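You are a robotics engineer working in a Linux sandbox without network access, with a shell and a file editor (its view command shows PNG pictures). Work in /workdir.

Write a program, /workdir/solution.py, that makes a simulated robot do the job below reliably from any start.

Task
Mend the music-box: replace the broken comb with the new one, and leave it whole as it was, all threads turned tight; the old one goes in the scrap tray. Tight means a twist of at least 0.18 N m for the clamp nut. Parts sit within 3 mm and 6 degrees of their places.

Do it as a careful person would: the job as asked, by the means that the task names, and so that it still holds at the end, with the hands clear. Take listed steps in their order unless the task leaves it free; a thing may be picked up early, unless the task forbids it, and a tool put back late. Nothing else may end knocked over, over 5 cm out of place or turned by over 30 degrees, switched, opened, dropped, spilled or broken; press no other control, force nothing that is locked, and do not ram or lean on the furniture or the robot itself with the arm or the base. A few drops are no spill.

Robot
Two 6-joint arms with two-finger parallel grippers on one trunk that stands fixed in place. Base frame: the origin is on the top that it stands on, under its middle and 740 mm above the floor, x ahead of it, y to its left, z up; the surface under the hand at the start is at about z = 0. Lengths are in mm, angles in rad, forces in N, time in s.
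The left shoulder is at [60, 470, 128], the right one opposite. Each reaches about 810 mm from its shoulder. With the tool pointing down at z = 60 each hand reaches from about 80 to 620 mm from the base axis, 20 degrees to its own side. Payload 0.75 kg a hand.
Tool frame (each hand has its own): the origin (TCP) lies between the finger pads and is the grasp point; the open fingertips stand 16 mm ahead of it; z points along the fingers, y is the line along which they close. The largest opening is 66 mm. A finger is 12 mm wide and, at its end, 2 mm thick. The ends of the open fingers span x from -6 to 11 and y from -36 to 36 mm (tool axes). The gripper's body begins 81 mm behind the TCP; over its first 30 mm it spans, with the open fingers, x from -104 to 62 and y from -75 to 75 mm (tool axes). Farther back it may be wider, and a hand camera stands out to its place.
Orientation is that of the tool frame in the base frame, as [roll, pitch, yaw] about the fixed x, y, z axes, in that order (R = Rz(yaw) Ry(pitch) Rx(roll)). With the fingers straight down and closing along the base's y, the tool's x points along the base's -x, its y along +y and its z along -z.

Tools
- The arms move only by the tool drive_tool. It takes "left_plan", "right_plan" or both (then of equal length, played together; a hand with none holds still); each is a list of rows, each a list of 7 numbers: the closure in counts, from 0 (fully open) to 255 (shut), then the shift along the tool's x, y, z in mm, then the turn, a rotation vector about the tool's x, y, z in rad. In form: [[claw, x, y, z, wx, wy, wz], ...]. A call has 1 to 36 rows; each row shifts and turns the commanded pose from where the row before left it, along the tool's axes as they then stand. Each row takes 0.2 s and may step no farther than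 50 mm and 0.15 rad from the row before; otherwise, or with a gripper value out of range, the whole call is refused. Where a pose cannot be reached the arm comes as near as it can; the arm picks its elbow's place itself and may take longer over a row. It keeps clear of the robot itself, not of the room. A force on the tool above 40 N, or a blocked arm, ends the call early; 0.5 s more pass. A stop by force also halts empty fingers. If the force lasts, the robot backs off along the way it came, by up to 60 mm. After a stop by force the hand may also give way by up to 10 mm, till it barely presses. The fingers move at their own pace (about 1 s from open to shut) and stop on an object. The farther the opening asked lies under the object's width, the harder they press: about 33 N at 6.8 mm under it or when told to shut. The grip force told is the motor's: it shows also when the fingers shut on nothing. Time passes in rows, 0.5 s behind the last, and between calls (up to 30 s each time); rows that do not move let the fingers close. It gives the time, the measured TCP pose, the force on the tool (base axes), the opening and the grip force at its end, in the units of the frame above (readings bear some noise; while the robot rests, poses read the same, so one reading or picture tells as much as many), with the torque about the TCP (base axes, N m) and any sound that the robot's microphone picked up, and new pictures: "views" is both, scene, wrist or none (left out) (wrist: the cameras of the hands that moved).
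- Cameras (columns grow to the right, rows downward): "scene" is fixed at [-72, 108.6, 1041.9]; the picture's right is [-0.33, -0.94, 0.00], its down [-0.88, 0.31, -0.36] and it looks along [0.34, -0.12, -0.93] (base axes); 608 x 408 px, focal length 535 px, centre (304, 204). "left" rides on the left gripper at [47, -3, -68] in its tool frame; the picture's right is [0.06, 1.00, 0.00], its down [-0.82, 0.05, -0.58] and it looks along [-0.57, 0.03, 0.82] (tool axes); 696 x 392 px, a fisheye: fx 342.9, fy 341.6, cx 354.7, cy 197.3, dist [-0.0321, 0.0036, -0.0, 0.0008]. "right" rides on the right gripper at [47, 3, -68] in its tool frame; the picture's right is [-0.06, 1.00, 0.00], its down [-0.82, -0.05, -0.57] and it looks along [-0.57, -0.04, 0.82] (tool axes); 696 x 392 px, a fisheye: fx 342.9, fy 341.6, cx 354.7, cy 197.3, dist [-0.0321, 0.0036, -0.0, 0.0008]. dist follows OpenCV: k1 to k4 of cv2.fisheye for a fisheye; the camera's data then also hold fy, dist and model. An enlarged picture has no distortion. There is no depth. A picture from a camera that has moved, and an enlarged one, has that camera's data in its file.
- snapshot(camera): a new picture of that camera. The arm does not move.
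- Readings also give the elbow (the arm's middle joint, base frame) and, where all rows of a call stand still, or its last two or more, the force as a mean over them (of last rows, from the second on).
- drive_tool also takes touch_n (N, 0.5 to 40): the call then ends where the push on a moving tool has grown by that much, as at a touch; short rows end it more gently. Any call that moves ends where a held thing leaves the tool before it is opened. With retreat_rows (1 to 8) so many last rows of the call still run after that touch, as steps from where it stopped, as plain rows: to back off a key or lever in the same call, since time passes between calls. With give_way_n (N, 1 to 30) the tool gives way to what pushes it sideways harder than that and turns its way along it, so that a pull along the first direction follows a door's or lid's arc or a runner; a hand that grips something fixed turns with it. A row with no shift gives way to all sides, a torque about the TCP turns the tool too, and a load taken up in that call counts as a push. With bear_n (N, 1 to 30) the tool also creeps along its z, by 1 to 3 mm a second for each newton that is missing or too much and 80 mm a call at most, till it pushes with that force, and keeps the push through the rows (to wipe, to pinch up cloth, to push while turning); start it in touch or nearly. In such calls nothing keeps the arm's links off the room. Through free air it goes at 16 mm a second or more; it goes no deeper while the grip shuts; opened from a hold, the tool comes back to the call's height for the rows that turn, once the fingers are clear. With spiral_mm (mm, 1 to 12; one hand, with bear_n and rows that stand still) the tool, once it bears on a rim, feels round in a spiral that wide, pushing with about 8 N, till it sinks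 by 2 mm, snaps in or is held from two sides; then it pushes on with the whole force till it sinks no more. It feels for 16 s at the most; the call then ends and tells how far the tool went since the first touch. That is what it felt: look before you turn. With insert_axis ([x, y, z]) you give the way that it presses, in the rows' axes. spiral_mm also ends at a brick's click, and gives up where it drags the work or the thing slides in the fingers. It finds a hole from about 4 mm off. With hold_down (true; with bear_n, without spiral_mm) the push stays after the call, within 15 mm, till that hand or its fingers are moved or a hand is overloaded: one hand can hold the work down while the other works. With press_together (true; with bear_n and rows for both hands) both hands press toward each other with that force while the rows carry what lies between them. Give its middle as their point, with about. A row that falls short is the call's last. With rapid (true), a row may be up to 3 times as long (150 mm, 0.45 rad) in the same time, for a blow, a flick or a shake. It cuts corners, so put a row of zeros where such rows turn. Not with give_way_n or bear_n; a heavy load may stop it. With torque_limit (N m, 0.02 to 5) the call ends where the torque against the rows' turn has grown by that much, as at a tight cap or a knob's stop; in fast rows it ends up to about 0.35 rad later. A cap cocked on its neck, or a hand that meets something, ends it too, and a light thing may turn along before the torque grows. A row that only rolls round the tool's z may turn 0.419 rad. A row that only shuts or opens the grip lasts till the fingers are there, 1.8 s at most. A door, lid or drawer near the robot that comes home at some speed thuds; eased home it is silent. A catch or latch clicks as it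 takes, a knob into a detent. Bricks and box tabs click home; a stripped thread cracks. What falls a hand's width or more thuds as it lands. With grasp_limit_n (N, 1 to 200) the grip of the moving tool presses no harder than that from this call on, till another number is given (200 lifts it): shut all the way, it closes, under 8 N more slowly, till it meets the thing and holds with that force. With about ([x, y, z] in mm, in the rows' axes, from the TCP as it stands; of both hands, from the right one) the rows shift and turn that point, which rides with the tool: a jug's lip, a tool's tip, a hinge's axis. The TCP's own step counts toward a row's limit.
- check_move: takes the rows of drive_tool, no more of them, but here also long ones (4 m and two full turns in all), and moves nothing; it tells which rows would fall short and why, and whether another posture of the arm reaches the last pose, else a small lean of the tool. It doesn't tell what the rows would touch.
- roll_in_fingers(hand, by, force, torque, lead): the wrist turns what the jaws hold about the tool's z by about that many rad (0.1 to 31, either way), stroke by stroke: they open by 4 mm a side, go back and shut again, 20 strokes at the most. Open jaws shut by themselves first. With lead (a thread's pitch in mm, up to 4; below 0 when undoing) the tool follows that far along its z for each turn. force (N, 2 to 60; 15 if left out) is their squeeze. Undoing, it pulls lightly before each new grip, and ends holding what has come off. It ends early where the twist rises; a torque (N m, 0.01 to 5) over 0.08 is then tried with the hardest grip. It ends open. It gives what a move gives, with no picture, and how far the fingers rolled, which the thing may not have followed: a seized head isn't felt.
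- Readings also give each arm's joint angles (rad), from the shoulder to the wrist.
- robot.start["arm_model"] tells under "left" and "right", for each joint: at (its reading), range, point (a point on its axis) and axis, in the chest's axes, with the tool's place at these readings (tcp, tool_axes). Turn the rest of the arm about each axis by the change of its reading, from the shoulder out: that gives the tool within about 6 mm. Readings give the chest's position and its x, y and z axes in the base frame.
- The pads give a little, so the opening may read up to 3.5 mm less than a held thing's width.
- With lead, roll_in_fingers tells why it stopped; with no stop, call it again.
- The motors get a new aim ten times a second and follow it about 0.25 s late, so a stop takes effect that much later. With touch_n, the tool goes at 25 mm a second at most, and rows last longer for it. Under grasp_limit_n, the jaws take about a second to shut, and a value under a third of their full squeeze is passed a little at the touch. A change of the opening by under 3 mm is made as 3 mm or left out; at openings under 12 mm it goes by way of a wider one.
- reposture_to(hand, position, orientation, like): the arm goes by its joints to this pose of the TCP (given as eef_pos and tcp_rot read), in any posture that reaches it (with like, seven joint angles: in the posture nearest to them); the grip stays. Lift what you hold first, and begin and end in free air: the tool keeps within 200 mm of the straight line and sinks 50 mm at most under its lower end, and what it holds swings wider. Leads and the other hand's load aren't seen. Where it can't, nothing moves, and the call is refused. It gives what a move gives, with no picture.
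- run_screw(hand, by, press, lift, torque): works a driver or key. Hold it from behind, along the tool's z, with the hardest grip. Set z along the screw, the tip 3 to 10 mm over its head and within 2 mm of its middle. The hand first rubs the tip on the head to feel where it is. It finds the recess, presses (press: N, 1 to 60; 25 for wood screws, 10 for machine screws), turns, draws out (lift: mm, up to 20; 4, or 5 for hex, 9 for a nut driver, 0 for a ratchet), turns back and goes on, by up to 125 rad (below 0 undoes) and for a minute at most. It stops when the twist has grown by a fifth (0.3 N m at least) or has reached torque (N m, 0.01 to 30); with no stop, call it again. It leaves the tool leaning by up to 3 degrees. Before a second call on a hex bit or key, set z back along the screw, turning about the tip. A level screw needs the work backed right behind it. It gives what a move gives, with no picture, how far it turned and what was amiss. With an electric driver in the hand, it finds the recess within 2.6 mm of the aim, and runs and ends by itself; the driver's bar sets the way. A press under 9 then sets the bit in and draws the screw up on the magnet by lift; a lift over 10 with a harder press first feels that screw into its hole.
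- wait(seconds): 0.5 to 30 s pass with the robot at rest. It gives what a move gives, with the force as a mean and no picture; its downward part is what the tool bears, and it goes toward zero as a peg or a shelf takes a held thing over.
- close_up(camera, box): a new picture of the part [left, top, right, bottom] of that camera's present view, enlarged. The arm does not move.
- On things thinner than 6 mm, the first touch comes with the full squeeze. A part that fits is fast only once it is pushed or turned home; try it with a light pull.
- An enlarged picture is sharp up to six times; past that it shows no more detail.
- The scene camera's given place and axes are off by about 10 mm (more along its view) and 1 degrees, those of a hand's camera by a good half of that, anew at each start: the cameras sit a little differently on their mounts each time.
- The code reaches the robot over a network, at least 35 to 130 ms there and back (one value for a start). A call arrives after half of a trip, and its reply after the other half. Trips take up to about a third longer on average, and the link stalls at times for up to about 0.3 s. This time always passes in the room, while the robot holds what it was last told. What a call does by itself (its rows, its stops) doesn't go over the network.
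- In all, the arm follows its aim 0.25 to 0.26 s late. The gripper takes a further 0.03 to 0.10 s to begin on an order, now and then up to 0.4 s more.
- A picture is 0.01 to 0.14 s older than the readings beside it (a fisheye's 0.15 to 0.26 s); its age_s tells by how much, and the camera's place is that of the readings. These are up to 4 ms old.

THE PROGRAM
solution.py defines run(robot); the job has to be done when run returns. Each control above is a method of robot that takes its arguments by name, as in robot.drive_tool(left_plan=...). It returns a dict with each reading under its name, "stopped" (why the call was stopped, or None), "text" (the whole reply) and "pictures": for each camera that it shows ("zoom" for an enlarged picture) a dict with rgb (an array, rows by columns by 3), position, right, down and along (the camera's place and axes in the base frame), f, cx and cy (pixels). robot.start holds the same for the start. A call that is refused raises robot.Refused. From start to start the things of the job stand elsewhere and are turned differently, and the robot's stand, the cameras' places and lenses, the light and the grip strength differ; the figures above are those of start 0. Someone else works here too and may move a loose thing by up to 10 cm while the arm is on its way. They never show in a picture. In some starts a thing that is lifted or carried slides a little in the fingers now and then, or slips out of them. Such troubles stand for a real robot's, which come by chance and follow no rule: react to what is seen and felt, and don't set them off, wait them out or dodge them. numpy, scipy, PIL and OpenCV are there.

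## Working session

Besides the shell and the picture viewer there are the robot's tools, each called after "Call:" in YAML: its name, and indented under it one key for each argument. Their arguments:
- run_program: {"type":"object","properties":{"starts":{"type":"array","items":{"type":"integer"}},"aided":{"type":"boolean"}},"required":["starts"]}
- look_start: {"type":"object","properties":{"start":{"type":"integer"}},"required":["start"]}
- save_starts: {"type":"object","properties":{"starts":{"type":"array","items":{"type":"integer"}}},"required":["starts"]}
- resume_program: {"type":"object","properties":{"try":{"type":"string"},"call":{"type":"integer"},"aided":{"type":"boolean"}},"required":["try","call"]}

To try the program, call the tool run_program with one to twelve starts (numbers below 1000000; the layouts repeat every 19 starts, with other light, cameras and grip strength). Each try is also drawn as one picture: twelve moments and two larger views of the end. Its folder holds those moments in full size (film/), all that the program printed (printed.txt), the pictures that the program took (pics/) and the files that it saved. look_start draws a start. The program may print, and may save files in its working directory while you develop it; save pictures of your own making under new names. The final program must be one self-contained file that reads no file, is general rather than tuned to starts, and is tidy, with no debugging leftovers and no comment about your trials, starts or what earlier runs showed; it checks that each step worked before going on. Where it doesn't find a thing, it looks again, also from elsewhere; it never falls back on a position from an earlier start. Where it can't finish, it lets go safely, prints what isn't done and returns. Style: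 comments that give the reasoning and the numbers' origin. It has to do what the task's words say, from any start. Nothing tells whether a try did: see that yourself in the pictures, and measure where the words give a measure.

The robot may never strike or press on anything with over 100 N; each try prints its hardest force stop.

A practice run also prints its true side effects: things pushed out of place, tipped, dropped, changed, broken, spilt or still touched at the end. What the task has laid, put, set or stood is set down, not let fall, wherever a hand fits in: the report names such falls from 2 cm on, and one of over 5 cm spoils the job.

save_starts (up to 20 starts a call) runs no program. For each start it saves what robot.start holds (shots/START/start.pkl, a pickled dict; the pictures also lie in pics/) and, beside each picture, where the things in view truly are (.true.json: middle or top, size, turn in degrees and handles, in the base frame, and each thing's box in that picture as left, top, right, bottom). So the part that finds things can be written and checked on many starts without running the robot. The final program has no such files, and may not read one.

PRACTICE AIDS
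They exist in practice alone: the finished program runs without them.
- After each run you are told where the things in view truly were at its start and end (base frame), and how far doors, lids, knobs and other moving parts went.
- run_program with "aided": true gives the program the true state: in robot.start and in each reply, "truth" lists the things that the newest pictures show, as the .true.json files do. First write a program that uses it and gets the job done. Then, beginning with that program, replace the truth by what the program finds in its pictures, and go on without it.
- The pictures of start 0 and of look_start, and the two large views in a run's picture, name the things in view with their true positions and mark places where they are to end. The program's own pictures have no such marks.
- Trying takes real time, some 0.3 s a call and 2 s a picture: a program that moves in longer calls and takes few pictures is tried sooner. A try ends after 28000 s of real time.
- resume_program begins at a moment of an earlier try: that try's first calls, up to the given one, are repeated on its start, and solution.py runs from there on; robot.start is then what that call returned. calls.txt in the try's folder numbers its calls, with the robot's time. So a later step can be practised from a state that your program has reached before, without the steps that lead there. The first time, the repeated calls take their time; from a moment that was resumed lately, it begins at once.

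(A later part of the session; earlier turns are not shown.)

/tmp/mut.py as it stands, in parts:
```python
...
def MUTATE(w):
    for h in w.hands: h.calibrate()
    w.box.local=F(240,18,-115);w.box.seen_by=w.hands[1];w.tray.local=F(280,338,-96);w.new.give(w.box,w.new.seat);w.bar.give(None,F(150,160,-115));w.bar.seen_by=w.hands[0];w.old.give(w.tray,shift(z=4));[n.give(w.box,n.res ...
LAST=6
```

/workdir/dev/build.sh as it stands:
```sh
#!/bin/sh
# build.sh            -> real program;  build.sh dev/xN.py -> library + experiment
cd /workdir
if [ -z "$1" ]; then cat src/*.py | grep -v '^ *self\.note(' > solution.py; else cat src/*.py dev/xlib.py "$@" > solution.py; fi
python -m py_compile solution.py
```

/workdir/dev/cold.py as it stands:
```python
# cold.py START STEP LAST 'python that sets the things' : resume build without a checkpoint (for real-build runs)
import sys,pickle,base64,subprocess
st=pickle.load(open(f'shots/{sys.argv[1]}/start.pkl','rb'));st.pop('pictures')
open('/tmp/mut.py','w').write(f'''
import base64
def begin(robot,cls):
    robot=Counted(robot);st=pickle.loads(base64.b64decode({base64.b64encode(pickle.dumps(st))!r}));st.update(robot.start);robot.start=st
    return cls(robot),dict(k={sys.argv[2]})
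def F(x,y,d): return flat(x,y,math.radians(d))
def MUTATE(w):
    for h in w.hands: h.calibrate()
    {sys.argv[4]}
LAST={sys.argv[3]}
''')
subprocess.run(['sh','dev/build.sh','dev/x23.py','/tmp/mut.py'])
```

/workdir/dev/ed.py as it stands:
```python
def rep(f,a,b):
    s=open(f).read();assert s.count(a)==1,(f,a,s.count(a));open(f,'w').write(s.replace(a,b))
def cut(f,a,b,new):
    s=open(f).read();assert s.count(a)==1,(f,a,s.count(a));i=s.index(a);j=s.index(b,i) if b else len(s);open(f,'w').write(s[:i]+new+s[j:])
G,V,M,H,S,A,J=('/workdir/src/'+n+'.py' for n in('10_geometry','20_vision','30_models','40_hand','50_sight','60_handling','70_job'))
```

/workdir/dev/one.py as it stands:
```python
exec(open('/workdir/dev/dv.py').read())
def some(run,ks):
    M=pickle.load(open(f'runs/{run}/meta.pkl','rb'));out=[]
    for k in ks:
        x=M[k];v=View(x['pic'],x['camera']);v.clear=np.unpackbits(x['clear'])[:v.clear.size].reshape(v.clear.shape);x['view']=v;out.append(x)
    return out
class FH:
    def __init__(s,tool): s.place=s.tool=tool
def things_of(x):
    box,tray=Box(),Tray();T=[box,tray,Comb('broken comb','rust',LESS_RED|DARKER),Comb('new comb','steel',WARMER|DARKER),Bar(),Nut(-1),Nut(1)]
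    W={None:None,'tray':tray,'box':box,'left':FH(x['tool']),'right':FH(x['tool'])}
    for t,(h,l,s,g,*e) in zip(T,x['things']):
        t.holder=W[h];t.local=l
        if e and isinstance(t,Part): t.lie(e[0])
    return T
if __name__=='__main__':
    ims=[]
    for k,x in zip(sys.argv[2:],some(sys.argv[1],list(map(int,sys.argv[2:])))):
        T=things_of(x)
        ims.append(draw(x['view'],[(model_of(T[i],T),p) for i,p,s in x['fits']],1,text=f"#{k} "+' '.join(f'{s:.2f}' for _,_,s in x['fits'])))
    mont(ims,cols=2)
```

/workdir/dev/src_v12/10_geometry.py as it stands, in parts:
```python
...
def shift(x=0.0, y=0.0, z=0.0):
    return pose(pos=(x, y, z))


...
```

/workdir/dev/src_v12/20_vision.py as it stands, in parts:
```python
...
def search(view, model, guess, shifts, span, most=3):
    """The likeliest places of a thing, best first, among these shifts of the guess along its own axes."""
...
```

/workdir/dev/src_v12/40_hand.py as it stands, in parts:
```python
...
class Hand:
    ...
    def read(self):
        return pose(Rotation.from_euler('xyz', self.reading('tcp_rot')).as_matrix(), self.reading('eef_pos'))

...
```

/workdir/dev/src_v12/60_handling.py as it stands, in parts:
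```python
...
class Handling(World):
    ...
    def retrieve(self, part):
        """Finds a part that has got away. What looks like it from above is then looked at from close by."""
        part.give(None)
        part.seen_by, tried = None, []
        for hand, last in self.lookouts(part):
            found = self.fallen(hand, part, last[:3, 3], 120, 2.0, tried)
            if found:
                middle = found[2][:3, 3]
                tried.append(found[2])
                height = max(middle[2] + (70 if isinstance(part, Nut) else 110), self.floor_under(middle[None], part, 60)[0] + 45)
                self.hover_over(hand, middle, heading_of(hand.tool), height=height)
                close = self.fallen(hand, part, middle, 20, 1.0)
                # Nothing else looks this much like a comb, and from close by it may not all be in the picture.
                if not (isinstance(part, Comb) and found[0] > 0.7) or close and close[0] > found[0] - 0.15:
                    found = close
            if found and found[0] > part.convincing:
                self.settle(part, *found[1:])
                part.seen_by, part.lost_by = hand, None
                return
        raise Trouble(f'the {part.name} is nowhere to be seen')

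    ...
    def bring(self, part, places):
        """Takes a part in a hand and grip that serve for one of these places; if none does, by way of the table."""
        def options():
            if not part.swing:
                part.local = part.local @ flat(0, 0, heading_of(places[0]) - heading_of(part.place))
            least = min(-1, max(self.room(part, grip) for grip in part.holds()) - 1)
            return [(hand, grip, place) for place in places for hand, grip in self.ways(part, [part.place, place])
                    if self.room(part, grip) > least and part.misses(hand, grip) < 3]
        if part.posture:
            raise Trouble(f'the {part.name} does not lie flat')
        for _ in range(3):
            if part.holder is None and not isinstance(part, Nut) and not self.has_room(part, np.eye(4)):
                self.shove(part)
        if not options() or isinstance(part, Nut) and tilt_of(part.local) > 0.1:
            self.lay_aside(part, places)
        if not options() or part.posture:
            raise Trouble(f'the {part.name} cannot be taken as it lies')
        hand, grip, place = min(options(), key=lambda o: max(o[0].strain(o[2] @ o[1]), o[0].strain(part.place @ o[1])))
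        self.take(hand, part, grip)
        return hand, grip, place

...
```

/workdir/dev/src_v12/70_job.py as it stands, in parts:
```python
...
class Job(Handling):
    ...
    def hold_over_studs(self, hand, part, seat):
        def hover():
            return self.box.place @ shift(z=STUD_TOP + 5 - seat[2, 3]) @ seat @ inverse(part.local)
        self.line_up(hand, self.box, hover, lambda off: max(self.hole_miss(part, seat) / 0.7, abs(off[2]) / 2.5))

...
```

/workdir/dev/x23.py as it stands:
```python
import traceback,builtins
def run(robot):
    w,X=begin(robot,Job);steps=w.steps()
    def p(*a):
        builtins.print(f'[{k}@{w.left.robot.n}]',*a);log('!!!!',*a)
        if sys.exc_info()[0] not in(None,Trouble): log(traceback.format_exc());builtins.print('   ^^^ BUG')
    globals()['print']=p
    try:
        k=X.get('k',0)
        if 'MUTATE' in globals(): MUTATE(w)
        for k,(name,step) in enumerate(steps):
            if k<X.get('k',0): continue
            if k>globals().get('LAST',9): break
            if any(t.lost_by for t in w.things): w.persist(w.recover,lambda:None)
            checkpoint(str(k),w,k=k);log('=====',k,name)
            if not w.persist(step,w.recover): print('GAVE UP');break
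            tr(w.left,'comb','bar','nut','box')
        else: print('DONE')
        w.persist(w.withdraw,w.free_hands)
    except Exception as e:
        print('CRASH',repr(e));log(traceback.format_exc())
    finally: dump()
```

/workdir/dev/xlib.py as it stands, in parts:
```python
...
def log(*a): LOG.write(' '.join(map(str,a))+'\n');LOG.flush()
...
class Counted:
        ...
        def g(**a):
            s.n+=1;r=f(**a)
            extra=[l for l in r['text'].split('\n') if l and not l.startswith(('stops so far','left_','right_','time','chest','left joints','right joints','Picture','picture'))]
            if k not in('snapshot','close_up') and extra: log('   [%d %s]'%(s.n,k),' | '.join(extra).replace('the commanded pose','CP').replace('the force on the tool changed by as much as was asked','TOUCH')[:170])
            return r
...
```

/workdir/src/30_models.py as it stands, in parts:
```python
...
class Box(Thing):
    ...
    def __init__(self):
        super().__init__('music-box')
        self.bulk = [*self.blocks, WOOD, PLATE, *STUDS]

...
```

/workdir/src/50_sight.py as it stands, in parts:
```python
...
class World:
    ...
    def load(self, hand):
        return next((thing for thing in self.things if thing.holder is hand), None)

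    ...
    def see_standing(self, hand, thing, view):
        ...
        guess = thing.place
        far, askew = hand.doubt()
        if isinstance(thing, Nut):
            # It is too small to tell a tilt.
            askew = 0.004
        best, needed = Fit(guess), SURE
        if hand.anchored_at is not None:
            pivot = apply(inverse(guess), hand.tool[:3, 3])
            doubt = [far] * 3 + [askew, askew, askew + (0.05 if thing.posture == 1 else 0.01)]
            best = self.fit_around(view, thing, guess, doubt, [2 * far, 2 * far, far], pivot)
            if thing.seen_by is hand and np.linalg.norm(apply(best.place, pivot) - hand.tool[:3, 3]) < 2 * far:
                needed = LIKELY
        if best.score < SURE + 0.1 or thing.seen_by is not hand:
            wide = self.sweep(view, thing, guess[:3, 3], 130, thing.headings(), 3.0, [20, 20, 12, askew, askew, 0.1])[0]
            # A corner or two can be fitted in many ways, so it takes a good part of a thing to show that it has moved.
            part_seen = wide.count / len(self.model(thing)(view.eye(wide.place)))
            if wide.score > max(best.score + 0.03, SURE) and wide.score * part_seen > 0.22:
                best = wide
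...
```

```bash
cd /workdir && grep -n "convincing" src/*.py | cut -c1-150; sed -n '/^class Bar/,/^class Nut/p' src/30_models.py; cat dev/two.py | head -20; python dev/two.py 082_start159:10,11,19,15; grep -h "fallen . clamp bar" runs/0[4-8]*/log.txt | sed -E 's/.*bar \| ([0-9.]+) p([01]).*/\1/' | grep -E '^0' | cut -c1-3 | sort | uniq -c
```

```text
src/30_models.py:149:    convincing = 0.6
src/30_models.py:213:    convincing = 0.5
src/60_handling.py:178:            if found and found[0] > part.convincing:
class Bar(Part):
    """It is the same on both faces. After a fall it may stand on its edge, which is posture 1."""

    postures = (0, 1)

    def __init__(self):
        grips = [end_grip(end, 26, 0, TIP + 2.0) for end in (-1, 1)]
        super().__init__('clamp bar', BAR_SEAT, grips, 21.4, [1.0, 1.5, 1.0, 0.04, 0.02, 0.03])
        self.lie(0)

    def lie(self, posture):
        self.posture = posture
        self.blocks = self.bulk = [BAR_ON_EDGE if posture else BAR]

    def has_its_colour(self, view, place):
        """In the glare of the lamp it is as white as steel."""
        return view.shade(place, lattice((54, 2, 0), (6, 2, 1)) + [0, 0, self.blocks[0][5]]) in ('brass', 'steel')

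    def holds(self):
        return self.grips if self.on_studs else [end_grip(end, x, 0, TIP + 2.0) for x in (26, 0, 48) for end in (-1, 1)]

    def edges(self, eye):
        if self.posture:
            # Only its short ends tell it from the box's long edges, so they count for more.
            edges = outline(BAR_ON_EDGE, eye, LESS_YELLOW, 2)
            edges.weight += 4 * np.abs(edges.along[:, 1])
            return edges
        return outline(BAR, eye, LESS_YELLOW | REDDER | DARKER, 3, top=True) + self.holes(0, BAR[5])


class Nut(Part):
exec(open('/workdir/dev/one.py').read().split("if __name__")[0])
ims=[]
for a in sys.argv[1:]:
    run,ks=a.split(':');ks=list(map(int,ks.split(',')))
    for k,x in zip(ks,some(run,ks)):
        T=things_of(x);items=[(model_of(T[i],T),p) for i,p,s in x['fits'] if i>1]
        if 'fallen' in x and x['fallen'][1]:
            t=T[x['fallen'][0]];t.lie(x['fallen'][1][0][1]);items.append((model_of(t,[t]),x['fallen'][1][0][2]))
        ims.append(draw(x['view'],items,1,text=f"{run} #{k} "+' '.join(f'{s:.2f}' for _,_,s in x['fits'])))
mont(ims,cols=2)
      2 0.2
     58 0.3
    433 0.4
    481 0.5
    107 0.6
     30 0.7
    187 0.8
     92 0.9
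```

View /tmp/m0.png

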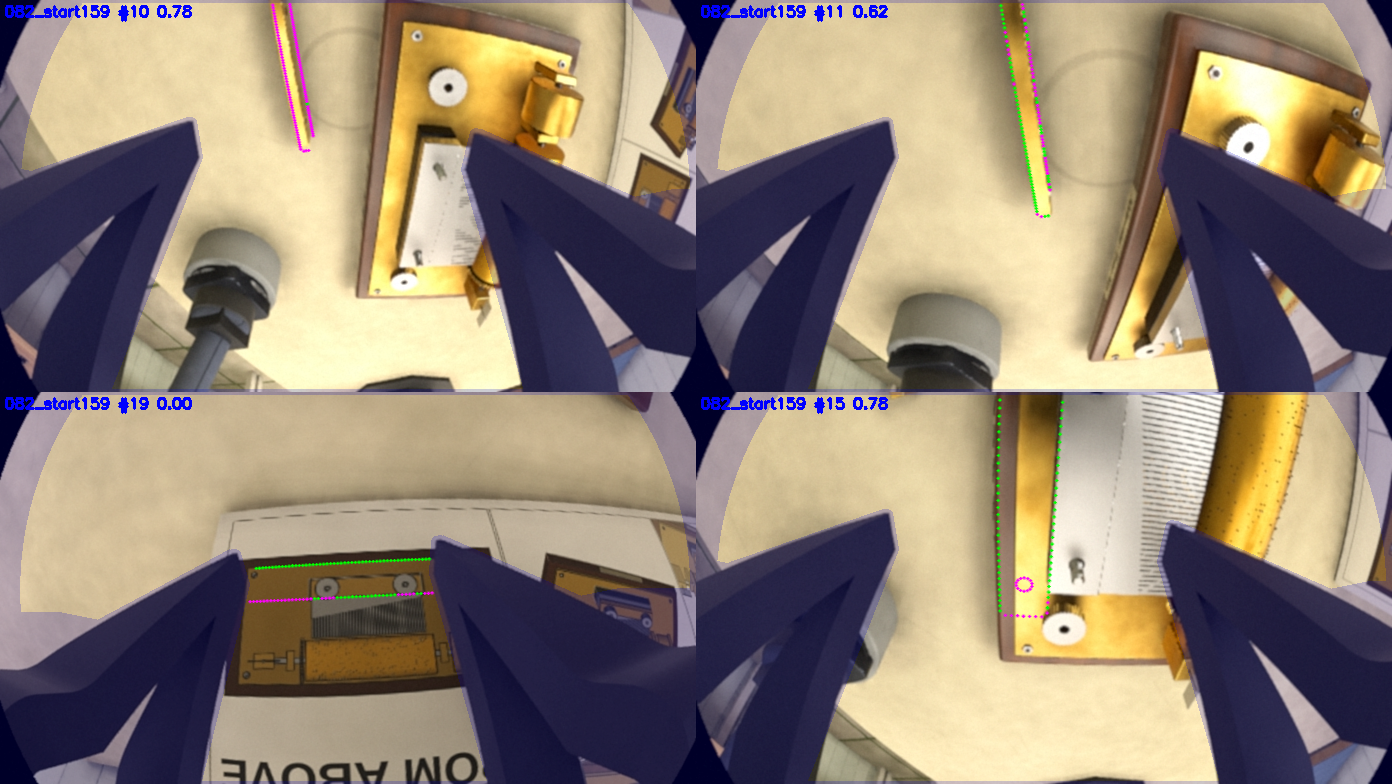

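```bash
cd /workdir && grep -h -A1 "fallen . clamp bar" runs/082*/log.txt | head -2 | cut -c1-200; python - <<'EOF'
import glob,re,numpy as np
from collections import Counter
for name,key in(('clamp bar','bar'),('comb','comb'),('nut','nut')):
    T,F=Counter(),Counter();ex=[]
    for f in sorted(glob.glob('runs/0[4-8]*/log.txt')):
        if int(f[5:8])<(49 if key=='bar' else 45): continue
        L=open(f).read().split('\n')
        for a,b in zip(L,L[1:]):
            m=re.search(r'fallen . \S* ?'+name+r' \| ([\d.]+) p(\d) \[(.*?)\]',a)
            if not m or 'truth' not in b: continue
            p=np.array(m[3].split(),float);ts=[np.array(x.split(','),float) for x in re.findall(r'\[(-?[\d.]+, -?[\d.]+, -?[\d.]+)\]',b)]
            ok=any(np.linalg.norm(t[:2]-p[:2])<22 for t in ts);s=round(int(float(m[1])*20+1e-6)/20,2)
            (T if ok else F)[s]+=1
            if key=='bar' and (ok and .6<=s<.75 or not ok and s>=.65): ex.append((f[5:-8],ok,m[1],m[2],m[3]))
    print(name,'\n true',sorted(T.items()),'\n false',sorted(F.items()))
    for e in ex[:24]: print('  ',*e)
EOF
```

```text
  #10 fallen l clamp bar | 0.88 p1 [146. 157.   1.] h76 t1 | 0.87 p1 [146. 156.   1.] h-104 t1 | 0.73 p1 [151. 177.   1.] h76 t1
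   truth [('clamp bar', [153.0, 162.0, 11.0], -105.0, 90)]
clamp bar 
 true [(0.4, 3), (0.45, 10), (0.5, 12), (0.55, 13), (0.6, 4), (0.65, 13), (0.7, 10), (0.75, 12), (0.8, 30), (0.85, 120), (0.9, 80)] 
 false [(0.25, 1), (0.35, 10), (0.4, 69), (0.45, 60), (0.5, 62), (0.55, 61), (0.6, 32), (0.65, 9), (0.7, 2), (0.75, 3), (0.8, 2), (0.9, 1)]
   049_start8 True 0.69 1 171.  81.  -5.
   049_start8 True 0.66 1 166.  85.   1.
   050_start11 True 0.69 0 272. -90.   5.
   052_start11 True 0.73 1 279. -90.   2.
   053_start11 True 0.70 0 276. -88.   2.
   056_start11 True 0.73 1 276. -82.  -2.
   056_start11 True 0.69 0 275. -90.   1.
   057_start11 True 0.71 1 276. -82.  -1.
   057_start11 True 0.68 0 275. -90.   1.
   057_start11 False 0.78 1 352.  86.   1.
   057_start11 True 0.61 0 266.  -7.  61.
   058_start105 False 0.80 0 298.  -0.  42.
   058_start105 False 0.78 0 297.  -0.  48.
   059_start114 False 0.84 0  88. -97.  -3.
   059_start114 False 0.90 0  90. -98.   0.
   061_start16 True 0.73 0 227. -90.  44.
   061_start16 True 0.72 0 228. -91.  45.
   061_start18 True 0.61 0  185. -106.    7.
   068_start0 True 0.65 0 166. -33.  52.
   068_start0 True 0.67 0 167. -33.  51.
   068_start0 True 0.64 0 166. -34.  48.
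   068_start0 True 0.65 0 166. -34.  49.
   068_start17 True 0.72 0 214.  -9.  51.
   068_start17 True 0.62 0 214. -26.  78.
comb 
 true [(0.3, 5), (0.35, 16), (0.4, 25), (0.45, 19), (0.5, 17), (0.55, 24), (0.6, 10), (0.65, 10), (0.7, 20), (0.75, 49), (0.8, 82), (0.85, 54), (0.9, 4)] 
 false [(0.2, 2), (0.25, 4), (0.3, 1), (0.35, 59), (0.4, 172), (0.45, 153), (0.5, 90), (0.55, 56), (0.6, 39), (0.65, 17), (0.7, 2), (0.75, 6), (0.8, 3)]
nut 
 true [(0.35, 1), (0.55, 1), (0.6, 2), (0.7, 1), (0.75, 3), (0.8, 5), (0.85, 6), (0.9, 6)] 
 false [(0.4, 1), (0.45, 1), (0.5, 2), (0.6, 1), (0.75, 3), (0.8, 5), (0.85, 3), (0.9, 8)]
```

```bash
cd /workdir && python - <<'EOF'
exec(open('dev/ed.py').read())
rep(A,'''                # Nothing else looks this much like a comb, and from close by it may not all be in the picture.
                if not (isinstance(part, Comb) and found[0] > 0.7) or close and close[0] > found[0] - 0.15:
                    found = close
            if found and found[0] > part.convincing:
''','''                # Nothing else looks this much like a long part, and from close by it may not all be in the picture.
                plain = not isinstance(part, Nut) and found[0] > part.convincing + 0.2
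                if not plain or close and close[0] > found[0] - 0.15:
                    found = close
            # Far ahead it takes more, as it could be one of the leaflet's pictures.
            if found and found[0] > part.convincing + 0.15 * (found[2][0, 3] > 410):
''')
EOF
sed -i 's/ATTEMPTS=2/ATTEMPTS=6/' /tmp/set159.txt; python dev/cold.py 159 6 6 "$(cat /tmp/set159.txt)"
```

```text
(no output)
```

Call:
resume_program:
  try: "078_start159"
  call: 408
  aided: true

```text
start 159: the program ran to its end; ended at 826 s after 120 calls; force stops 0; side effects: none; picture: runs/083_start159/film.png
truly, at the start (base frame, mm): musical box middle [241.0, 16.0, 40.0], turned -115.0 degrees; new comb middle [289.0, -271.0, 5.0], turned -109.0 degrees; clamp bar middle [208.0, 32.0, 56.0], turned -115.0 degrees; clamp nut middle [226.0, 70.0, 67.0], turned -115.0 degrees; clamp nut middle [191.0, -6.0, 67.0], turned -115.0 degrees; broken comb middle [228.0, 23.0, 47.0], turned -115.0 degrees; scrap tray inside top [280.0, 338.0, 4.0], turned -96.0 degrees; leaflet middle [532.0, 56.0, 133.0], turned -99.0 degrees; scrap tray middle [280.0, 338.0, 13.0], turned -96.0 degrees
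truly, at the end (base frame, mm): musical box middle [241.0, 16.0, 40.0], turned -115.0 degrees; new comb middle [228.0, 21.0, 47.0], turned -115.0 degrees; clamp bar middle [208.0, 31.0, 56.0], turned -115.0 degrees; clamp nut middle [250.0, 118.0, 33.0], turned -14.0 degrees; clamp nut middle [168.0, -55.0, 33.0], turned 166.0 degrees; broken comb middle [279.0, 345.0, 9.0], turned 84.0 degrees; scrap tray middle [280.0, 338.0, 13.0], turned -96.0 degrees
```

```bash
cd /workdir && sed 's/music-box/box/; s/clamp //; s/   */ /g; s/\[ /[/g' runs/083_start159/log.txt | awk '/===== 6/{p=1} p' | grep -vE "truth|let go|gone|held" | cut -c1-150 | sed -n 7,50p
```

```text
 unhook bar [-125.32 -131.27 2.11 -41.32 -130.7 1.1 0.76] F [-1.8 5.4 -3.2] T [-0.18 -0.19 -0.02] z 20.5
 #10 t=671 see l box 0.55 n=47 d [-3.4 -12.4 10.5 -1.3 1.2 -0.6] tcp [-123. -49.4 129.1] sp [0.31 2.18 1.17]
 #11 t=675 see l box 0.83 n=83 d [-7.3 -6.5 -3. -0.1 -1.6 -0.4] tcp [-131.5 -6.3 188.4] sp [0.48 1.87 0.28]
 #12 t=680 see l box 0.75 n=47 d [-1.1 -0.3 -1.2 1.9 0.4 -0.4] tcp [-29.1 -34. 131. ] sp [0.34 1.37 0.31]
 holes bar [-2.31 3.3 60.55 -2.31 2.46 60.25] F [-2.7 7.6 -1.9] T [0.12 0.08 0. ] z 131.0
 #13 t=684 see l box 0.70 n=53 d [0.5 0.8 -0.9 0.1 -0.4 0.1] tcp [-26.4 -33.4 93.4] sp [0.16 0.66 0.25]
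 holes bar [0.05 3.21 23.12 0.04 3.95 23.81] F [-0.3 -0.3 2.2] T [0.29 0.08 -0.02] z 93.4
 #14 t=688 see l box 0.75 n=48 d [-0.3 0.1 -0.1 0. -0.2 -0.3] tcp [-26.2 -36.4 89.6] sp [0.16 0.52 0.23]
 holes bar [-0.05 -0.62 20.03 -0.05 -0.75 19.48] F [-0.9 3.8 0.9] T [0.21 0.14 -0.01] z 89.6
 [51 drive_tool] stopped in row 11 (left hand): TOUCH; CP now lies on the row's line, as far along as the tool got
 #15 t=693 see l box 0.76 n=59 d [0.2 0.5 0.2 -0.1 0.1 0.3] tcp [-24.9 -34.8 83.5] sp [0.13 0.45 0.21]
 holes bar [1.33 1. 13.94 1.33 1. 13.74] F [0.7 -3. -0.8] T [-0.01 -0.08 0.03] z 83.5
 [54 drive_tool] the left tool went since the first touch: [2.9, -0.9, -1.1]
 [55 drive_tool] stopped in row 4 (left hand): TOUCH; CP now lies on the row's line, as far along as the tool got
 [56 drive_tool] stopped in row 6 (left hand): TOUCH; CP now lies on the row's line, as far along as the tool got
 [57 drive_tool] stopped in row 6 (left hand): TOUCH; CP now lies on the row's line, as far along as the tool got
 #16 t=717 see l box 0.71 n=54 d [-0.1 0. 0.7 -0.1 0. 0. ] tcp [-24.4 -30.8 81.9] sp [0.13 0.44 0.17]
 holes bar [1.96 4.93 12.77 1.95 4.94 13.88] F [-2. 3.4 -1.4] T [-0.15 -0.18 0.03] z 81.9
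 #17 t=720 see l box 0.74 n=55 d [0.1 -0.2 -0.4 -0.1 -0. -0.1] tcp [-24.9 -31.2 87.9] sp [0.13 0.5 0.19]
 holes bar [1.33 4.32 18.58 1.33 4.46 19.05] F [0.7 -2.4 -8.8] T [-0.2 -0.07 0.08] z 87.9
 #18 t=725 see l box 0.73 n=55 d [-0.1 -0. -0.2 0.2 0.1 0.1] tcp [-26.3 -32.9 99.7] sp [0.17 0.6 0.21]
 holes bar [-0.15 3.76 30.91 -0.19 3.77 28.53] F [0.4 -1. -0.6] T [-0.15 -0.24 -0.02] z 99.7
 #19 t=729 see l box 0.68 n=44 d [-0.1 -0.3 -0.7 -0. -0.1 -0.4] tcp [-25.8 -36.7 94.2] sp [0.17 0.54 0.24]
 holes bar [1.22 -0.63 23.67 1.21 -0.74 25.14] F [-0.7 1.9 2. ] T [0.32 0.07 -0.06] z 94.2
 #20 t=733 see l box 0.73 n=49 d [-0.1 0.1 0.1 0. -0.1 0. ] tcp [-27.7 -37.1 92.4] sp [0.16 0.48 0.23]
 holes bar [-1.18 -0.92 22.85 -1.19 -1.19 22.28] F [0.7 -3.9 1.8] T [0.27 -0.01 -0.06] z 92.4
 #21 t=737 see l box 0.69 n=55 d [0.1 0.2 0.3 0.1 0. 0.2] tcp [-25.7 -36.7 88.3] sp [0.15 0.45 0.23]
 holes bar [1.21 -0.48 17.64 1.2 -0.38 18.5 ] F [1.7 -4.7 1.2] T [0.32 0.03 -0.04] z 88.3
 #22 t=742 see l box 0.77 n=49 d [-0.1 -0.3 -0. -0.1 0. -0.1] tcp [-27. -35.8 94. ] sp [0.16 0.53 0.23]
 holes bar [-0.55 0.36 25.01 -0.56 0.1 23.81] F [1.7 -1.9 2.2] T [0.28 0. -0.06] z 94.0
 #23 t=746 see l box 0.74 n=47 d [0.1 0.1 -0.1 0. -0.2 -0. ] tcp [-26.5 -37.8 88. ] sp [0.14 0.5 0.25]
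 holes bar [0.58 -1.79 16.93 0.57 -1.93 18.19] F [0.6 -3.1 -0.4] T [-0.02 -0.13 -0.02] z 88.0
 [81 drive_tool] stopped in row 3 (left hand): TOUCH; CP now lies on the row's line, as far along as the tool got
 #24 t=749 see l box 0.72 n=46 d [-0. -0. -0. 0. -0.1 0. ] tcp [-26.5 -37.8 87.9] sp [0.14 0.43 0.22]
 holes bar [0.35 -1.94 17.74 0.34 -1.8 18.36] F [-4.4 7.7 -3.2] T [-0.18 -0.17 -0.02] z 87.9
 [84 drive_tool] the left tool went since the first touch: [4.8, 0.1, -1.1]
 [85 drive_tool] stopped in row 4 (left hand): TOUCH; CP now lies on the row's line, as far along as the tool got
 [86 drive_tool] stopped in row 6 (left hand): TOUCH; CP now lies on the row's line, as far along as the tool got
 [87 drive_tool] stopped in row 5 (left hand): TOUCH; CP now lies on the row's line, as far along as the tool got
 #25 t=773 see l box 0.61 n=48 d [0.2 0.2 0.7 -0.1 0.1 0.2] tcp [-25.7 -30.5 81.7] sp [0.13 0.47 0.19]
 holes bar [1.14 5.29 12.99 1.12 6.64 14.32] F [-1.7 3.9 -1.7] T [-0.19 -0.22 0.02] z 81.7
 #26 t=777 see l box 0.69 n=51 d [-0.1 -0.2 -0.4 -0.1 0.2 -0.1] tcp [-27.2 -31. 88. ] sp [0.16 0.49 0.2 ]
 holes bar [-0.75 4.69 19.67 -0.76 5.91 19.14] F [1. -2.5 -8.4] T [-0.26 -0.08 0.04] z 88.0
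 #27 t=782 see l box 0.74 n=54 d [0. -0.1 -0.4 0.1 0. -0. ] tcp [-26.1 -34.9 95. ] sp [0.19 0.53 0.23]
```

```bash
cd /workdir && sed 's/music-box/box/; s/clamp //; s/   */ /g; s/\[ /[/g' runs/083_start159/log.txt | awk '/#27 t=782 see/{p=1} p' | grep -vE "truth|let go|gone" | cut -c1-130 | tail -19; for r in runs/058_* runs/059_*; do echo -n "$(basename $r | cut -c10-): "; awk '/===== 6/{p=1} /===== 7/{p=0} p' $r/log.txt | grep -E "holes|since the first" | tail -1 | sed -E 's/.*bar \[(.*)\] F.*/\1/; s/  */ /g' | tr '\n' ' '; awk '/===== 6/{p=1} /===== 7/{p=0} p' $r/log.txt | grep -c "since the first"; done | paste - -
```

```text
 #28 t=786 held l bar 0.66 n=81 [0.6 -0.1 0.9 -0.5 -5.3 0.3] gap 21.4
 #28 t=786 see l box 0.74 n=54 d [-0.2 -0.1 0. 0.1 0.1 -0. ] tcp [-25.8 -34.8 97.2] sp [0.2 0.48 0.2 ]
 holes bar [1.07 1.5 28.03 1.06 1.59 28.9 ] F [-1.4 4.9 -0.3] T [-0.14 -0.2 0. ] z 97.2
 #29 t=790 held l bar 0.62 n=77 [0.6 -0.1 1.3 -0. -5.6 0.1] gap 21.4
 #29 t=790 see l box 0.75 n=56 d [0. 0.2 0.3 0.1 -0. 0. ] tcp [-27.5 -35.6 91.5] sp [0.16 0.49 0.23]
 holes bar [-0.98 0.77 22.92 -0.98 0.44 22.38] F [-2.9 5. -0.1] T [-0.22 -0.12 0.02] z 91.5
 #30 t=794 held l bar 0.64 n=79 [0.6 -0.1 1.2 -0.2 -5.5 0.2] gap 21.4
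 #30 t=794 see l box 0.76 n=58 d [0.2 0.1 -0.3 -0.1 -0.2 0.1] tcp [-26.4 -35.8 91.9] sp [0.17 0.45 0.2 ]
 holes bar [0.23 0.29 23.16 0.23 0.5 23.09] F [0.6 -1.3 3.2] T [0.29 0.07 -0.04] z 91.9
 [105 drive_tool] stopped in row 15 (left hand): TOUCH; CP now lies on the row's line, as far along as the tool got
 #31 t=799 held l bar 0.62 n=77 [0.4 -0. 1.1 -0. -4.7 0.1] gap 21.4
 #31 t=799 see l box 0.75 n=58 d [0.3 0.5 -0.4 -0.2 -0.1 -0. ] tcp [-25.3 -37.3 81.2] sp [0.12 0.45 0.24]
 holes bar [1.36 -1.3 12.15 1.35 -0.96 13.46] F [0.8 -2.3 -0.7] T [0.3 0.02 -0.05] z 81.2
 [108 drive_tool] the left tool went since the first touch: [-2.7, 2.9, -13.9] | stopped in row 2 (left hand): it sank and bears a
 #32 t=808 held l bar 0.66 n=81 [0.6 0.3 1.2 1.7 -5.7 0.3] gap 21.4
 #32 t=808 see l box 0.74 n=55 d [0.4 0.6 -0.1 -0.2 0.1 -0. ] tcp [-26.3 -39.4 67.2] sp [0.13 0.39 0.3 ]
 holes bar [0.39 -3.37 -1.65 0.39 -3.02 -1.59] F [-2.7 4.6 -0.9] T [-0.25 -0.08 0.06] z 67.2
 #33 t=816 see l box 0.65 n=240 d [-0.4 4.5 3.3 -3. 0.3 0.1] tcp [-26.4 -38. 102.7] sp [0.13 0.12 0.15]
 #33 t=816 part l bar 0.61 n=61 [0.1 -0.1 -1.2 0.7 -1.6 0.2]
100: -0.21 -0.51 -0.03 -0.22 -0.77 -1.15 1	101: -0.98 -0.74 -0.53 -0.99 -0.52 -1.59 1
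102:  1.2 0.38 -2.33 1.19 0.78 -0.96 1	103:  0.12 -1.55 -2.93 0.08 0.01 -1.09 1
104: -5.45 -1.27 -4.45 -5.48 -1.98 -6.24 1	105: -0.32 -0.26 0.43 -0.33 0.31 1.01 0
106: -1.78 0.47 -0.8 -1.79 0.05 -1.73 1	107:  0.21 -0.22 -1.26 0.12 1.23 2.24 1
108: 0.78 0.47 1.34 0.78 0.05 1.87 0	109: -0.66 0.1 -1. -0.67 -0.81 -1.89 0
110:  0.18 0.41 -2.23 0.17 0.09 -0.79 0	111: -1.54 -0.25 -1.26 -1.55 -0.13 -2.27 1
112: -0.36 1.33 0.42 -0.37 1.25 -0.6  1	113: 0
114:  2.38 -0.6 -0.25 2.37 -1.1 -1.72 1	115: 1.02 0.27 0.61 1.01 0.11 1.08 0
116: -0.35 -1.32 1.17 -0.36 -1.56 0.13 1	117: -1.01 0.27 -1.59 -1.01 0.22 -2.65 1
118:  2.43 -0.41 0.35 2.43 -0.21 -0.52 1	124: -0.73 -5.06 -1.93 -0.78 -4.45 1.12 1
128: -0.35 0.55 -0.79 -0.36 -0.31 -1.81 0	129: -0.37 -0.75 -3.56 -0.39 -0.62 -1.36 0
```

```bash
cd /workdir && cat > dev/rolls.py <<'EOF'
import glob,re,sys,numpy as np
np.set_printoptions(precision=1,suppress=True,linewidth=200)
for step in (5,6):
  R=[]
  for f in sorted(sum((glob.glob(f'runs/{a}*/log.txt') for a in sys.argv[1:]),[])):
    t=open(f).read()
    if f'===== {step}' not in t: continue
    t=t.split(f'===== {step}')[1].split('=====')[0].split('\n');g=[i for i,l in enumerate(t) if ' gone ' in l]
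    if not g: continue
    def sees(ls): return [np.array(m[1].split(),float) for l in ls for m in [re.search(r'see . music-box.* d \[(.*?)\]',l)] if m]
    h=[i for i,l in enumerate(t) if 'unhook' in l];a=sees(t[h[-1]:g[-1]]);b=sees(t[g[-1]:])
    if a and b:
        a=np.array(a);R.append([a[0,3],a[1,3],a[2:,3].sum(),*b[0][:4],sum('since the first' in l for l in t)])
        if step==6: print(f[5:-8],np.array(R[-1]))
  R=np.array(R);print(step,'rms',np.sqrt((R**2).mean(0)),'mean',R.mean(0),'corr 2nd-look roll vs final',np.corrcoef(R[:,1]+R[:,2],R[:,6])[0,1].round(2))
EOF
python dev/rolls.py 058 059 083
```

```text
Traceback (most recent call last):
  File "/workdir/dev/rolls.py", line 11, in <module>
    h=[i for i,l in enumerate(t) if 'unhook' in l];a=sees(t[h[-1]:g[-1]]);b=sees(t[g[-1]:])
                                                            ~^^^^
IndexError: list index out of range
```

```bash
cd /workdir && sed -i "s/h=\[i for i,l in enumerate(t) if 'unhook' in l\]/h=[i for i,l in enumerate(t[:g[-1]]) if re.search('nestle|  down ',l)] or [0]/" dev/rolls.py && python dev/rolls.py 058 059 083
```

```text
5 rms [0.9 0.5 0.4 0.5 0.6 1.  0.5 0.8] mean [ 0.1  0.3 -0.   0.1  0.1  0.3 -0.2  0.7] corr 2nd-look roll vs final -0.26
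058_start100 [ 0.4  0.1 -0.2  0.5  0.5 -0.3 -0.1  1. ]
058_start101 [ 0.3 -0.1  0.2 -0.6  0.5  0.3 -0.2  1. ]
058_start102 [ 0.  -0.1 -0.2 -0.1  0.7  0.8 -0.   1. ]
058_start103 [ 0.1  0.5 -0.  -0.1 -0.1  1.9 -0.4  1. ]
058_start104 [ 1.2 -0.5 -0.1  5.4  1.3  3.7 -0.4  1. ]
058_start105 [-0.1 -0.7 -0.1  0.2 -0.4 -1.7 -0.2  0. ]
058_start106 [ 0.3 -0.   0.  -0.1  0.2  0.6 -0.3  1. ]
058_start107 [-0.5  0.   1.3  1.1  0.  -0.6 -1.1  1. ]
058_start108 [ 0.2  0.1 -0.5  0.4 -0.1  1.  -0.3  0. ]
058_start109 [-0.3 -0.   0.5  0.6 -0.3  1.7 -0.4  0. ]
059_start110 [-0.5  0.1  0.  -0.   0.1 -0.2  0.1  0. ]
059_start111 [-0.5  0.5 -0.2  1.   1.   0.4 -0.1  1. ]
059_start112 [-0.5 -0.2  0.4 -0.1 -1.1 -1.7 -0.1  1. ]
059_start114 [-0.3  0.4  0.  -1.6  0.9  0.6 -0.3  1. ]
059_start115 [ 0.7  0.5 -1.5  0.1 -0.4 -1.5 -0.   0. ]
059_start116 [ 1.8  0.3 -0.9 -0.4  1.5  0.2 -0.5  1. ]
059_start117 [-0.1 -0.4  0.6  1.  -0.   1.5 -0.3  1. ]
059_start118 [ 0.   0.4 -0.3 -1.6  0.7  0.5 -0.   1. ]
059_start124 [-0.3 -0.1  3.7  0.9  4.4  1.1 -3.2  1. ]
059_start128 [ 0.7  0.3 -0.2  0.7 -0.4  0.5 -0.4  0. ]
059_start129 [-1.5  1.5  0.   0.5  1.   0.8 -0.2  0. ]
083_start159 [-1.3 -0.1  1.5 -0.4  4.5  3.3 -3.   3. ]
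6 rms [0.7 0.5 1.  1.4 1.5 1.5 1.  1. ] mean [-0.   0.1  0.2  0.3  0.7  0.6 -0.5  0.8] corr 2nd-look roll vs final -0.77
```

```bash
cd /workdir && python - <<'EOF'
exec(open('dev/ed.py').read())
rep(S,'''            doubt = [far] * 3 + [askew, askew, askew + (0.05 if thing.posture == 1 else 0.01)]
''','''            # With a load in the way, a thing's roll passes for a shift across it. Between looks it changes by half a degree.
            roll = min(askew, 0.012) if self.load(hand) and thing.seen_by is hand else askew
            doubt = [far] * 3 + [roll, askew, askew + (0.05 if thing.posture == 1 else 0.01)]
''')
EOF
python dev/cold.py 159 6 6 "$(cat /tmp/set159.txt)"
```

```text
(no output)
```

Call:
resume_program:
  try: "078_start159"
  call: 408
  aided: true

```text
start 159: the program ran to its end; ended at 829 s after 111 calls; force stops 0; side effects: none; picture: runs/084_start159/film.png
truly, at the start (base frame, mm): musical box middle [241.0, 16.0, 40.0], turned -115.0 degrees; new comb middle [289.0, -271.0, 5.0], turned -109.0 degrees; clamp bar middle [208.0, 32.0, 56.0], turned -115.0 degrees; clamp nut middle [226.0, 70.0, 67.0], turned -115.0 degrees; clamp nut middle [191.0, -6.0, 67.0], turned -115.0 degrees; broken comb middle [228.0, 23.0, 47.0], turned -115.0 degrees; scrap tray inside top [280.0, 338.0, 4.0], turned -96.0 degrees; leaflet middle [532.0, 56.0, 133.0], turned -99.0 degrees; scrap tray middle [280.0, 338.0, 13.0], turned -96.0 degrees
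truly, at the end (base frame, mm): musical box middle [241.0, 16.0, 40.0], turned -115.0 degrees; new comb middle [228.0, 21.0, 47.0], turned -115.0 degrees; clamp bar middle [209.0, 32.0, 56.0], turned -116.0 degrees; clamp nut middle [250.0, 118.0, 33.0], turned -14.0 degrees; clamp nut middle [168.0, -55.0, 33.0], turned 166.0 degrees; broken comb middle [279.0, 345.0, 9.0], turned 84.0 degrees; scrap tray middle [280.0, 338.0, 13.0], turned -96.0 degrees
```

```bash
cd /workdir && python dev/rolls.py 084 2>/dev/null | grep start; sed 's/music-box/box/; s/clamp //; s/   */ /g; s/\[ /[/g' runs/084_start159/log.txt | awk '/===== 6/{p=1} p' | grep -E "see l|since the" | cut -c1-125 | (head -12; echo; tail -4)
```

```text
 #4 t=647 see l bar 0.89 n=118 d [-6.9 -9.8 2.6 1.4 2.4 0.5] tcp [-34.3 -6.7 152.5] sp [0.27 0.34 0.93]
 #5 t=650 see l bar 0.74 n=93 d [0.5 2.7 1.6 -0.4 1.2 -0.7] tcp [-22.6 3.7 65.2] sp [0.33 0.99 0.49]
 #6 t=654 see l bar 0.77 n=103 d [-0.6 0.6 -1.7 -0.1 -0.6 -0. ] tcp [-31. -3. 30.4] sp [0.1 0.33 0.25]
 #7 t=658 see l bar 0.75 n=98 d [0.2 -0. 0.5 -0.1 0.3 0. ] tcp [-25.5 1.6 33.7] sp [0.13 0.24 0.23]
 #8 t=662 see l bar 0.69 n=89 d [-0.5 0. -0.1 -0. -0.2 0.1] tcp [-25.3 0.5 32.1] sp [0.21 0.21 0.23]
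 #11 t=675 see l box 0.53 n=39 d [-2.8 -11. 10.2 -1.3 1.6 -0.5] tcp [-121.8 -47.8 130.3] sp [0.36 2.6 1.32]
 #12 t=679 see l box 0.83 n=88 d [-6.6 -6.3 -2.8 0.2 -0.9 -0.3] tcp [-131.3 -3. 188.4] sp [0.91 1.66 0.28]
 #13 t=684 see l box 0.60 n=36 d [-2. 3.9 -1.2 0.2 -0.4 -0.2] tcp [-30.6 -33.8 128. ] sp [0.29 1.47 0.32]
 #14 t=689 see l box 0.63 n=50 d [-3.4 -0.6 -0.5 0.4 -0.7 0.2] tcp [-26.5 -33.2 95.2] sp [0.16 0.76 0.25]
 #15 t=694 see l box 0.72 n=58 d [0.1 -0.3 0.1 0.2 -0.1 -0. ] tcp [-25.9 -36.3 90.3] sp [0.14 0.53 0.24]
 #16 t=698 see l box 0.66 n=53 d [0.2 0.1 0.1 0.1 0.1 0. ] tcp [-24.7 -35.3 84. ] sp [0.12 0.51 0.22]
 [57 drive_tool] the left tool went since the first touch: [4.2, 2.3, -1.2]
```

```bash
cd /workdir && python dev/rolls.py 084 083 2>&1 | grep -E "start|Error"; sed 's/music-box/box/; s/clamp //; s/   */ /g; s/\[ /[/g' runs/084_start159/log.txt | awk '/#15 t=694/{p=1} p' | grep -E "see l|since the|holes|TOUCH" | cut -c1-115 | sed 's/ F \[.*//; s/stopped in row.*TOUCH.*/TOUCH/' | head -50; python dev/one.py 084_start159 11 12 13 16
```

```text
IndexError: too many indices for array: array is 1-dimensional, but 2 were indexed
 #15 t=694 see l box 0.72 n=58 d [0.1 -0.3 0.1 0.2 -0.1 -0. ] tcp [-25.9 -36.3 90.3] sp [0.14 0.53 0.24]
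 holes bar [-0.53 -0.2 20.63 -0.53 -0.4 20.74]
 [54 drive_tool] TOUCH
 #16 t=698 see l box 0.66 n=53 d [0.2 0.1 0.1 0.1 0.1 0. ] tcp [-24.7 -35.3 84. ] sp [0.12 0.51 0.22]
 holes bar [1.4 0.61 13.48 1.39 0.89 14.7 ]
 [57 drive_tool] the left tool went since the first touch: [4.2, 2.3, -1.2]
 [58 drive_tool] TOUCH
 [59 drive_tool] TOUCH
 [60 drive_tool] TOUCH
 #17 t=722 see l box 0.69 n=54 d [0.2 -0.1 0.4 -0. 0.1 0.1] tcp [-29.4 -32.3 82.1] sp [0.12 0.48 0.25]
 holes bar [-3.29 3.71 12.7 -3.32 3.51 14.82]
 #18 t=726 see l box 0.75 n=57 d [-0.1 -0.1 0.1 -0. 0. -0. ] tcp [-29.5 -31.3 91.8] sp [0.15 0.56 0.25]
 holes bar [-3.41 4.57 21.63 -3.44 4.81 23.85]
 #19 t=730 see l box 0.72 n=55 d [3. 0.2 -0.3 -0. 0.4 -0.1] tcp [-22.2 -34.2 95.3] sp [0.26 0.56 0.26]
 holes bar [3.24 2.22 26.41 3.23 2.13 25.63]
 #20 t=735 see l box 0.68 n=54 d [0.5 0.2 0. -0.2 0.1 -0. ] tcp [-26.4 -36.6 91.1] sp [0.15 0.52 0.28]
 holes bar [-0.84 -0.46 22.2 -0.84 -0.87 21.85]
 #21 t=739 see l box 0.71 n=58 d [-0.2 0.2 0. -0. 0.1 0. ] tcp [-25.5 -36.2 89.7] sp [0.14 0.46 0.26]
 holes bar [0.11 0.03 20.68 0.11 -0.08 20.78]
 [75 drive_tool] TOUCH
 #22 t=745 see l box 0.67 n=55 d [0.2 0.2 -0. -0.2 -0. -0.1] tcp [-24.4 -35.4 82.8] sp [0.12 0.47 0.26]
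 holes bar [1.34 0.82 13.64 1.34 0.92 14.23]
 [78 drive_tool] the left tool went since the first touch: [4.7, 0.1, -1.0]
 [79 drive_tool] TOUCH
 [80 drive_tool] TOUCH
 [81 drive_tool] TOUCH
 #23 t=768 see l box 0.61 n=67 d [0.2 1. 0.9 -0.7 0.1 0.1] tcp [-24.8 -29.2 81.7] sp [0.14 0.26 0.15]
 holes bar [0.41 6.72 14.23 0.39 8.11 15.14]
 #24 t=772 see l box 0.59 n=49 d [-0.2 -0.1 -0.3 0.1 0. 0.1] tcp [-25.2 -29.8 87.8] sp [0.14 0.44 0.18]
 holes bar [-0.09 6.03 20.23 -0.1 7.53 20.8 ]
 #25 t=777 see l box 0.59 n=45 d [-0.1 -0.3 -0. 0.1 0.1 -0. ] tcp [-23. -33.2 101.5] sp [0.2 0.66 0.28]
 holes bar [2.84 3.16 32.94 2.83 3.18 34.3 ]
 #26 t=782 see l box 0.66 n=52 d [0.1 0.1 0. 0.1 -0.1 -0. ] tcp [-26.3 -35.4 91.8] sp [0.14 0.53 0.26]
 holes bar [-0.62 0.68 23.66 -0.62 0.55 24.06]
 #27 t=786 see l box 0.68 n=57 d [-0.1 -0.1 -0.2 0. 0. -0.1] tcp [-26. -36.4 87.9] sp [0.14 0.45 0.23]
 holes bar [-0.38 -0.73 19.65 -0.38 -0.43 19.85]
 [96 drive_tool] TOUCH
 #28 t=791 see l box 0.73 n=58 d [0.2 0. 0.2 0. -0. 0. ] tcp [-25.9 -36.5 81.6] sp [0.12 0.43 0.24]
 holes bar [-0.16 -0.67 13.12 -0.16 -0.5 14.12]
 [99 drive_tool] the left tool went since the first touch: [0.4, 1.2, 0.1]
 #29 t=812 see l box 0.68 n=55 d [0.1 0.3 0.3 0.1 0.1 -0.1] tcp [-26. -37.3 68. ] sp [0.1 0.39 0.29]
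 holes bar [-0.13 -1. -1.16 -0.14 -2.23 -0.78]
 #30 t=820 see l box 0.71 n=271 d [0.4 2.1 1.9 -1.6 0.2 0.1] tcp [-28.2 -39.6 92.8] sp [0.09 0.07 0.13]
```

View /tmp/m0.png

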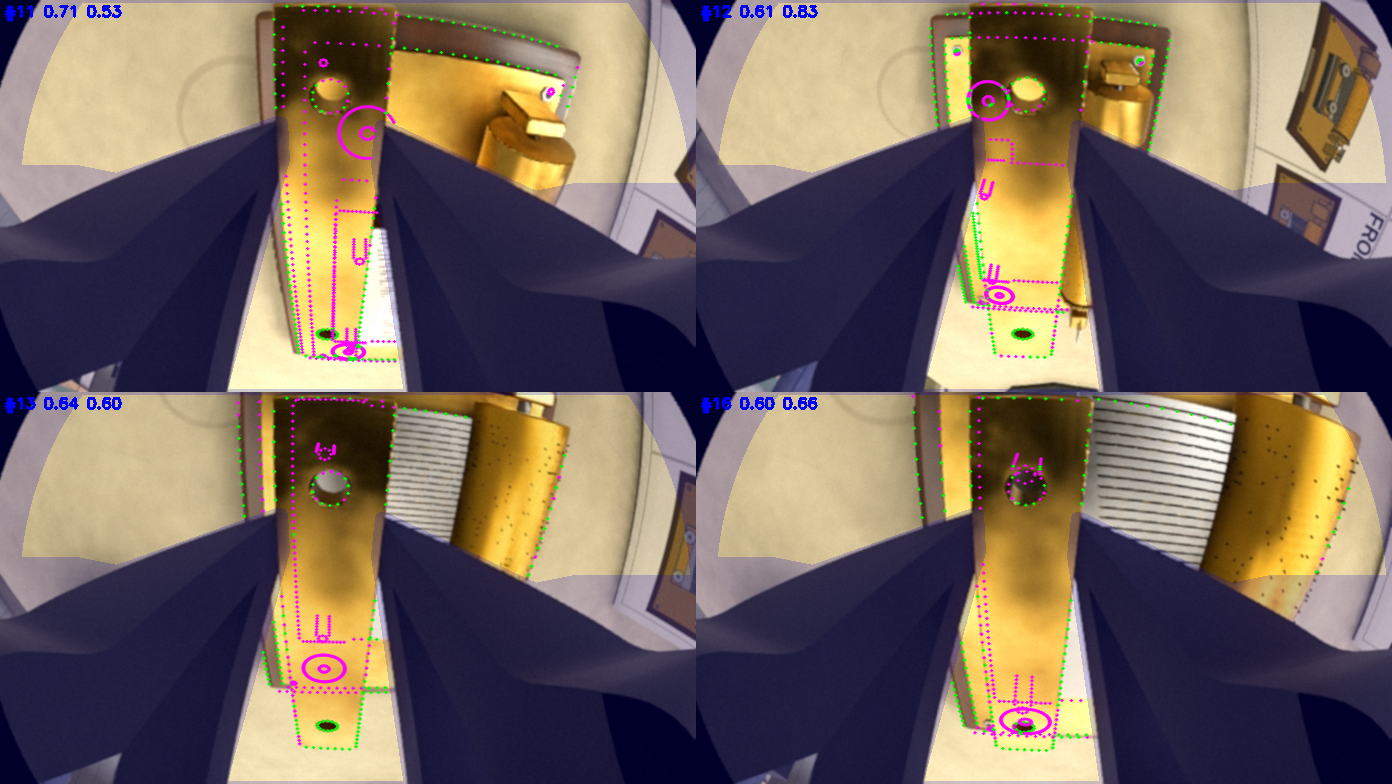

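```bash
cd /workdir && python - <<'EOF'
exec(open('dev/ed.py').read())
rep(J,'''        for _ in range(3):
            self.hold_over_studs(hand, part, part.seat)
''','''        # Sight is least sure across the box, so after a miss the aim is moved that way.
        for aside in (0, -2, 2):
            self.hold_over_studs(hand, part, shift(0, aside) @ part.seat)
''')
EOF
cp -r src dev/src_v13; rm /tmp/cy.pkl; sh dev/build.sh && python dev/lint.py | tail -1
```

```text
2264 lines; over 130: []
```

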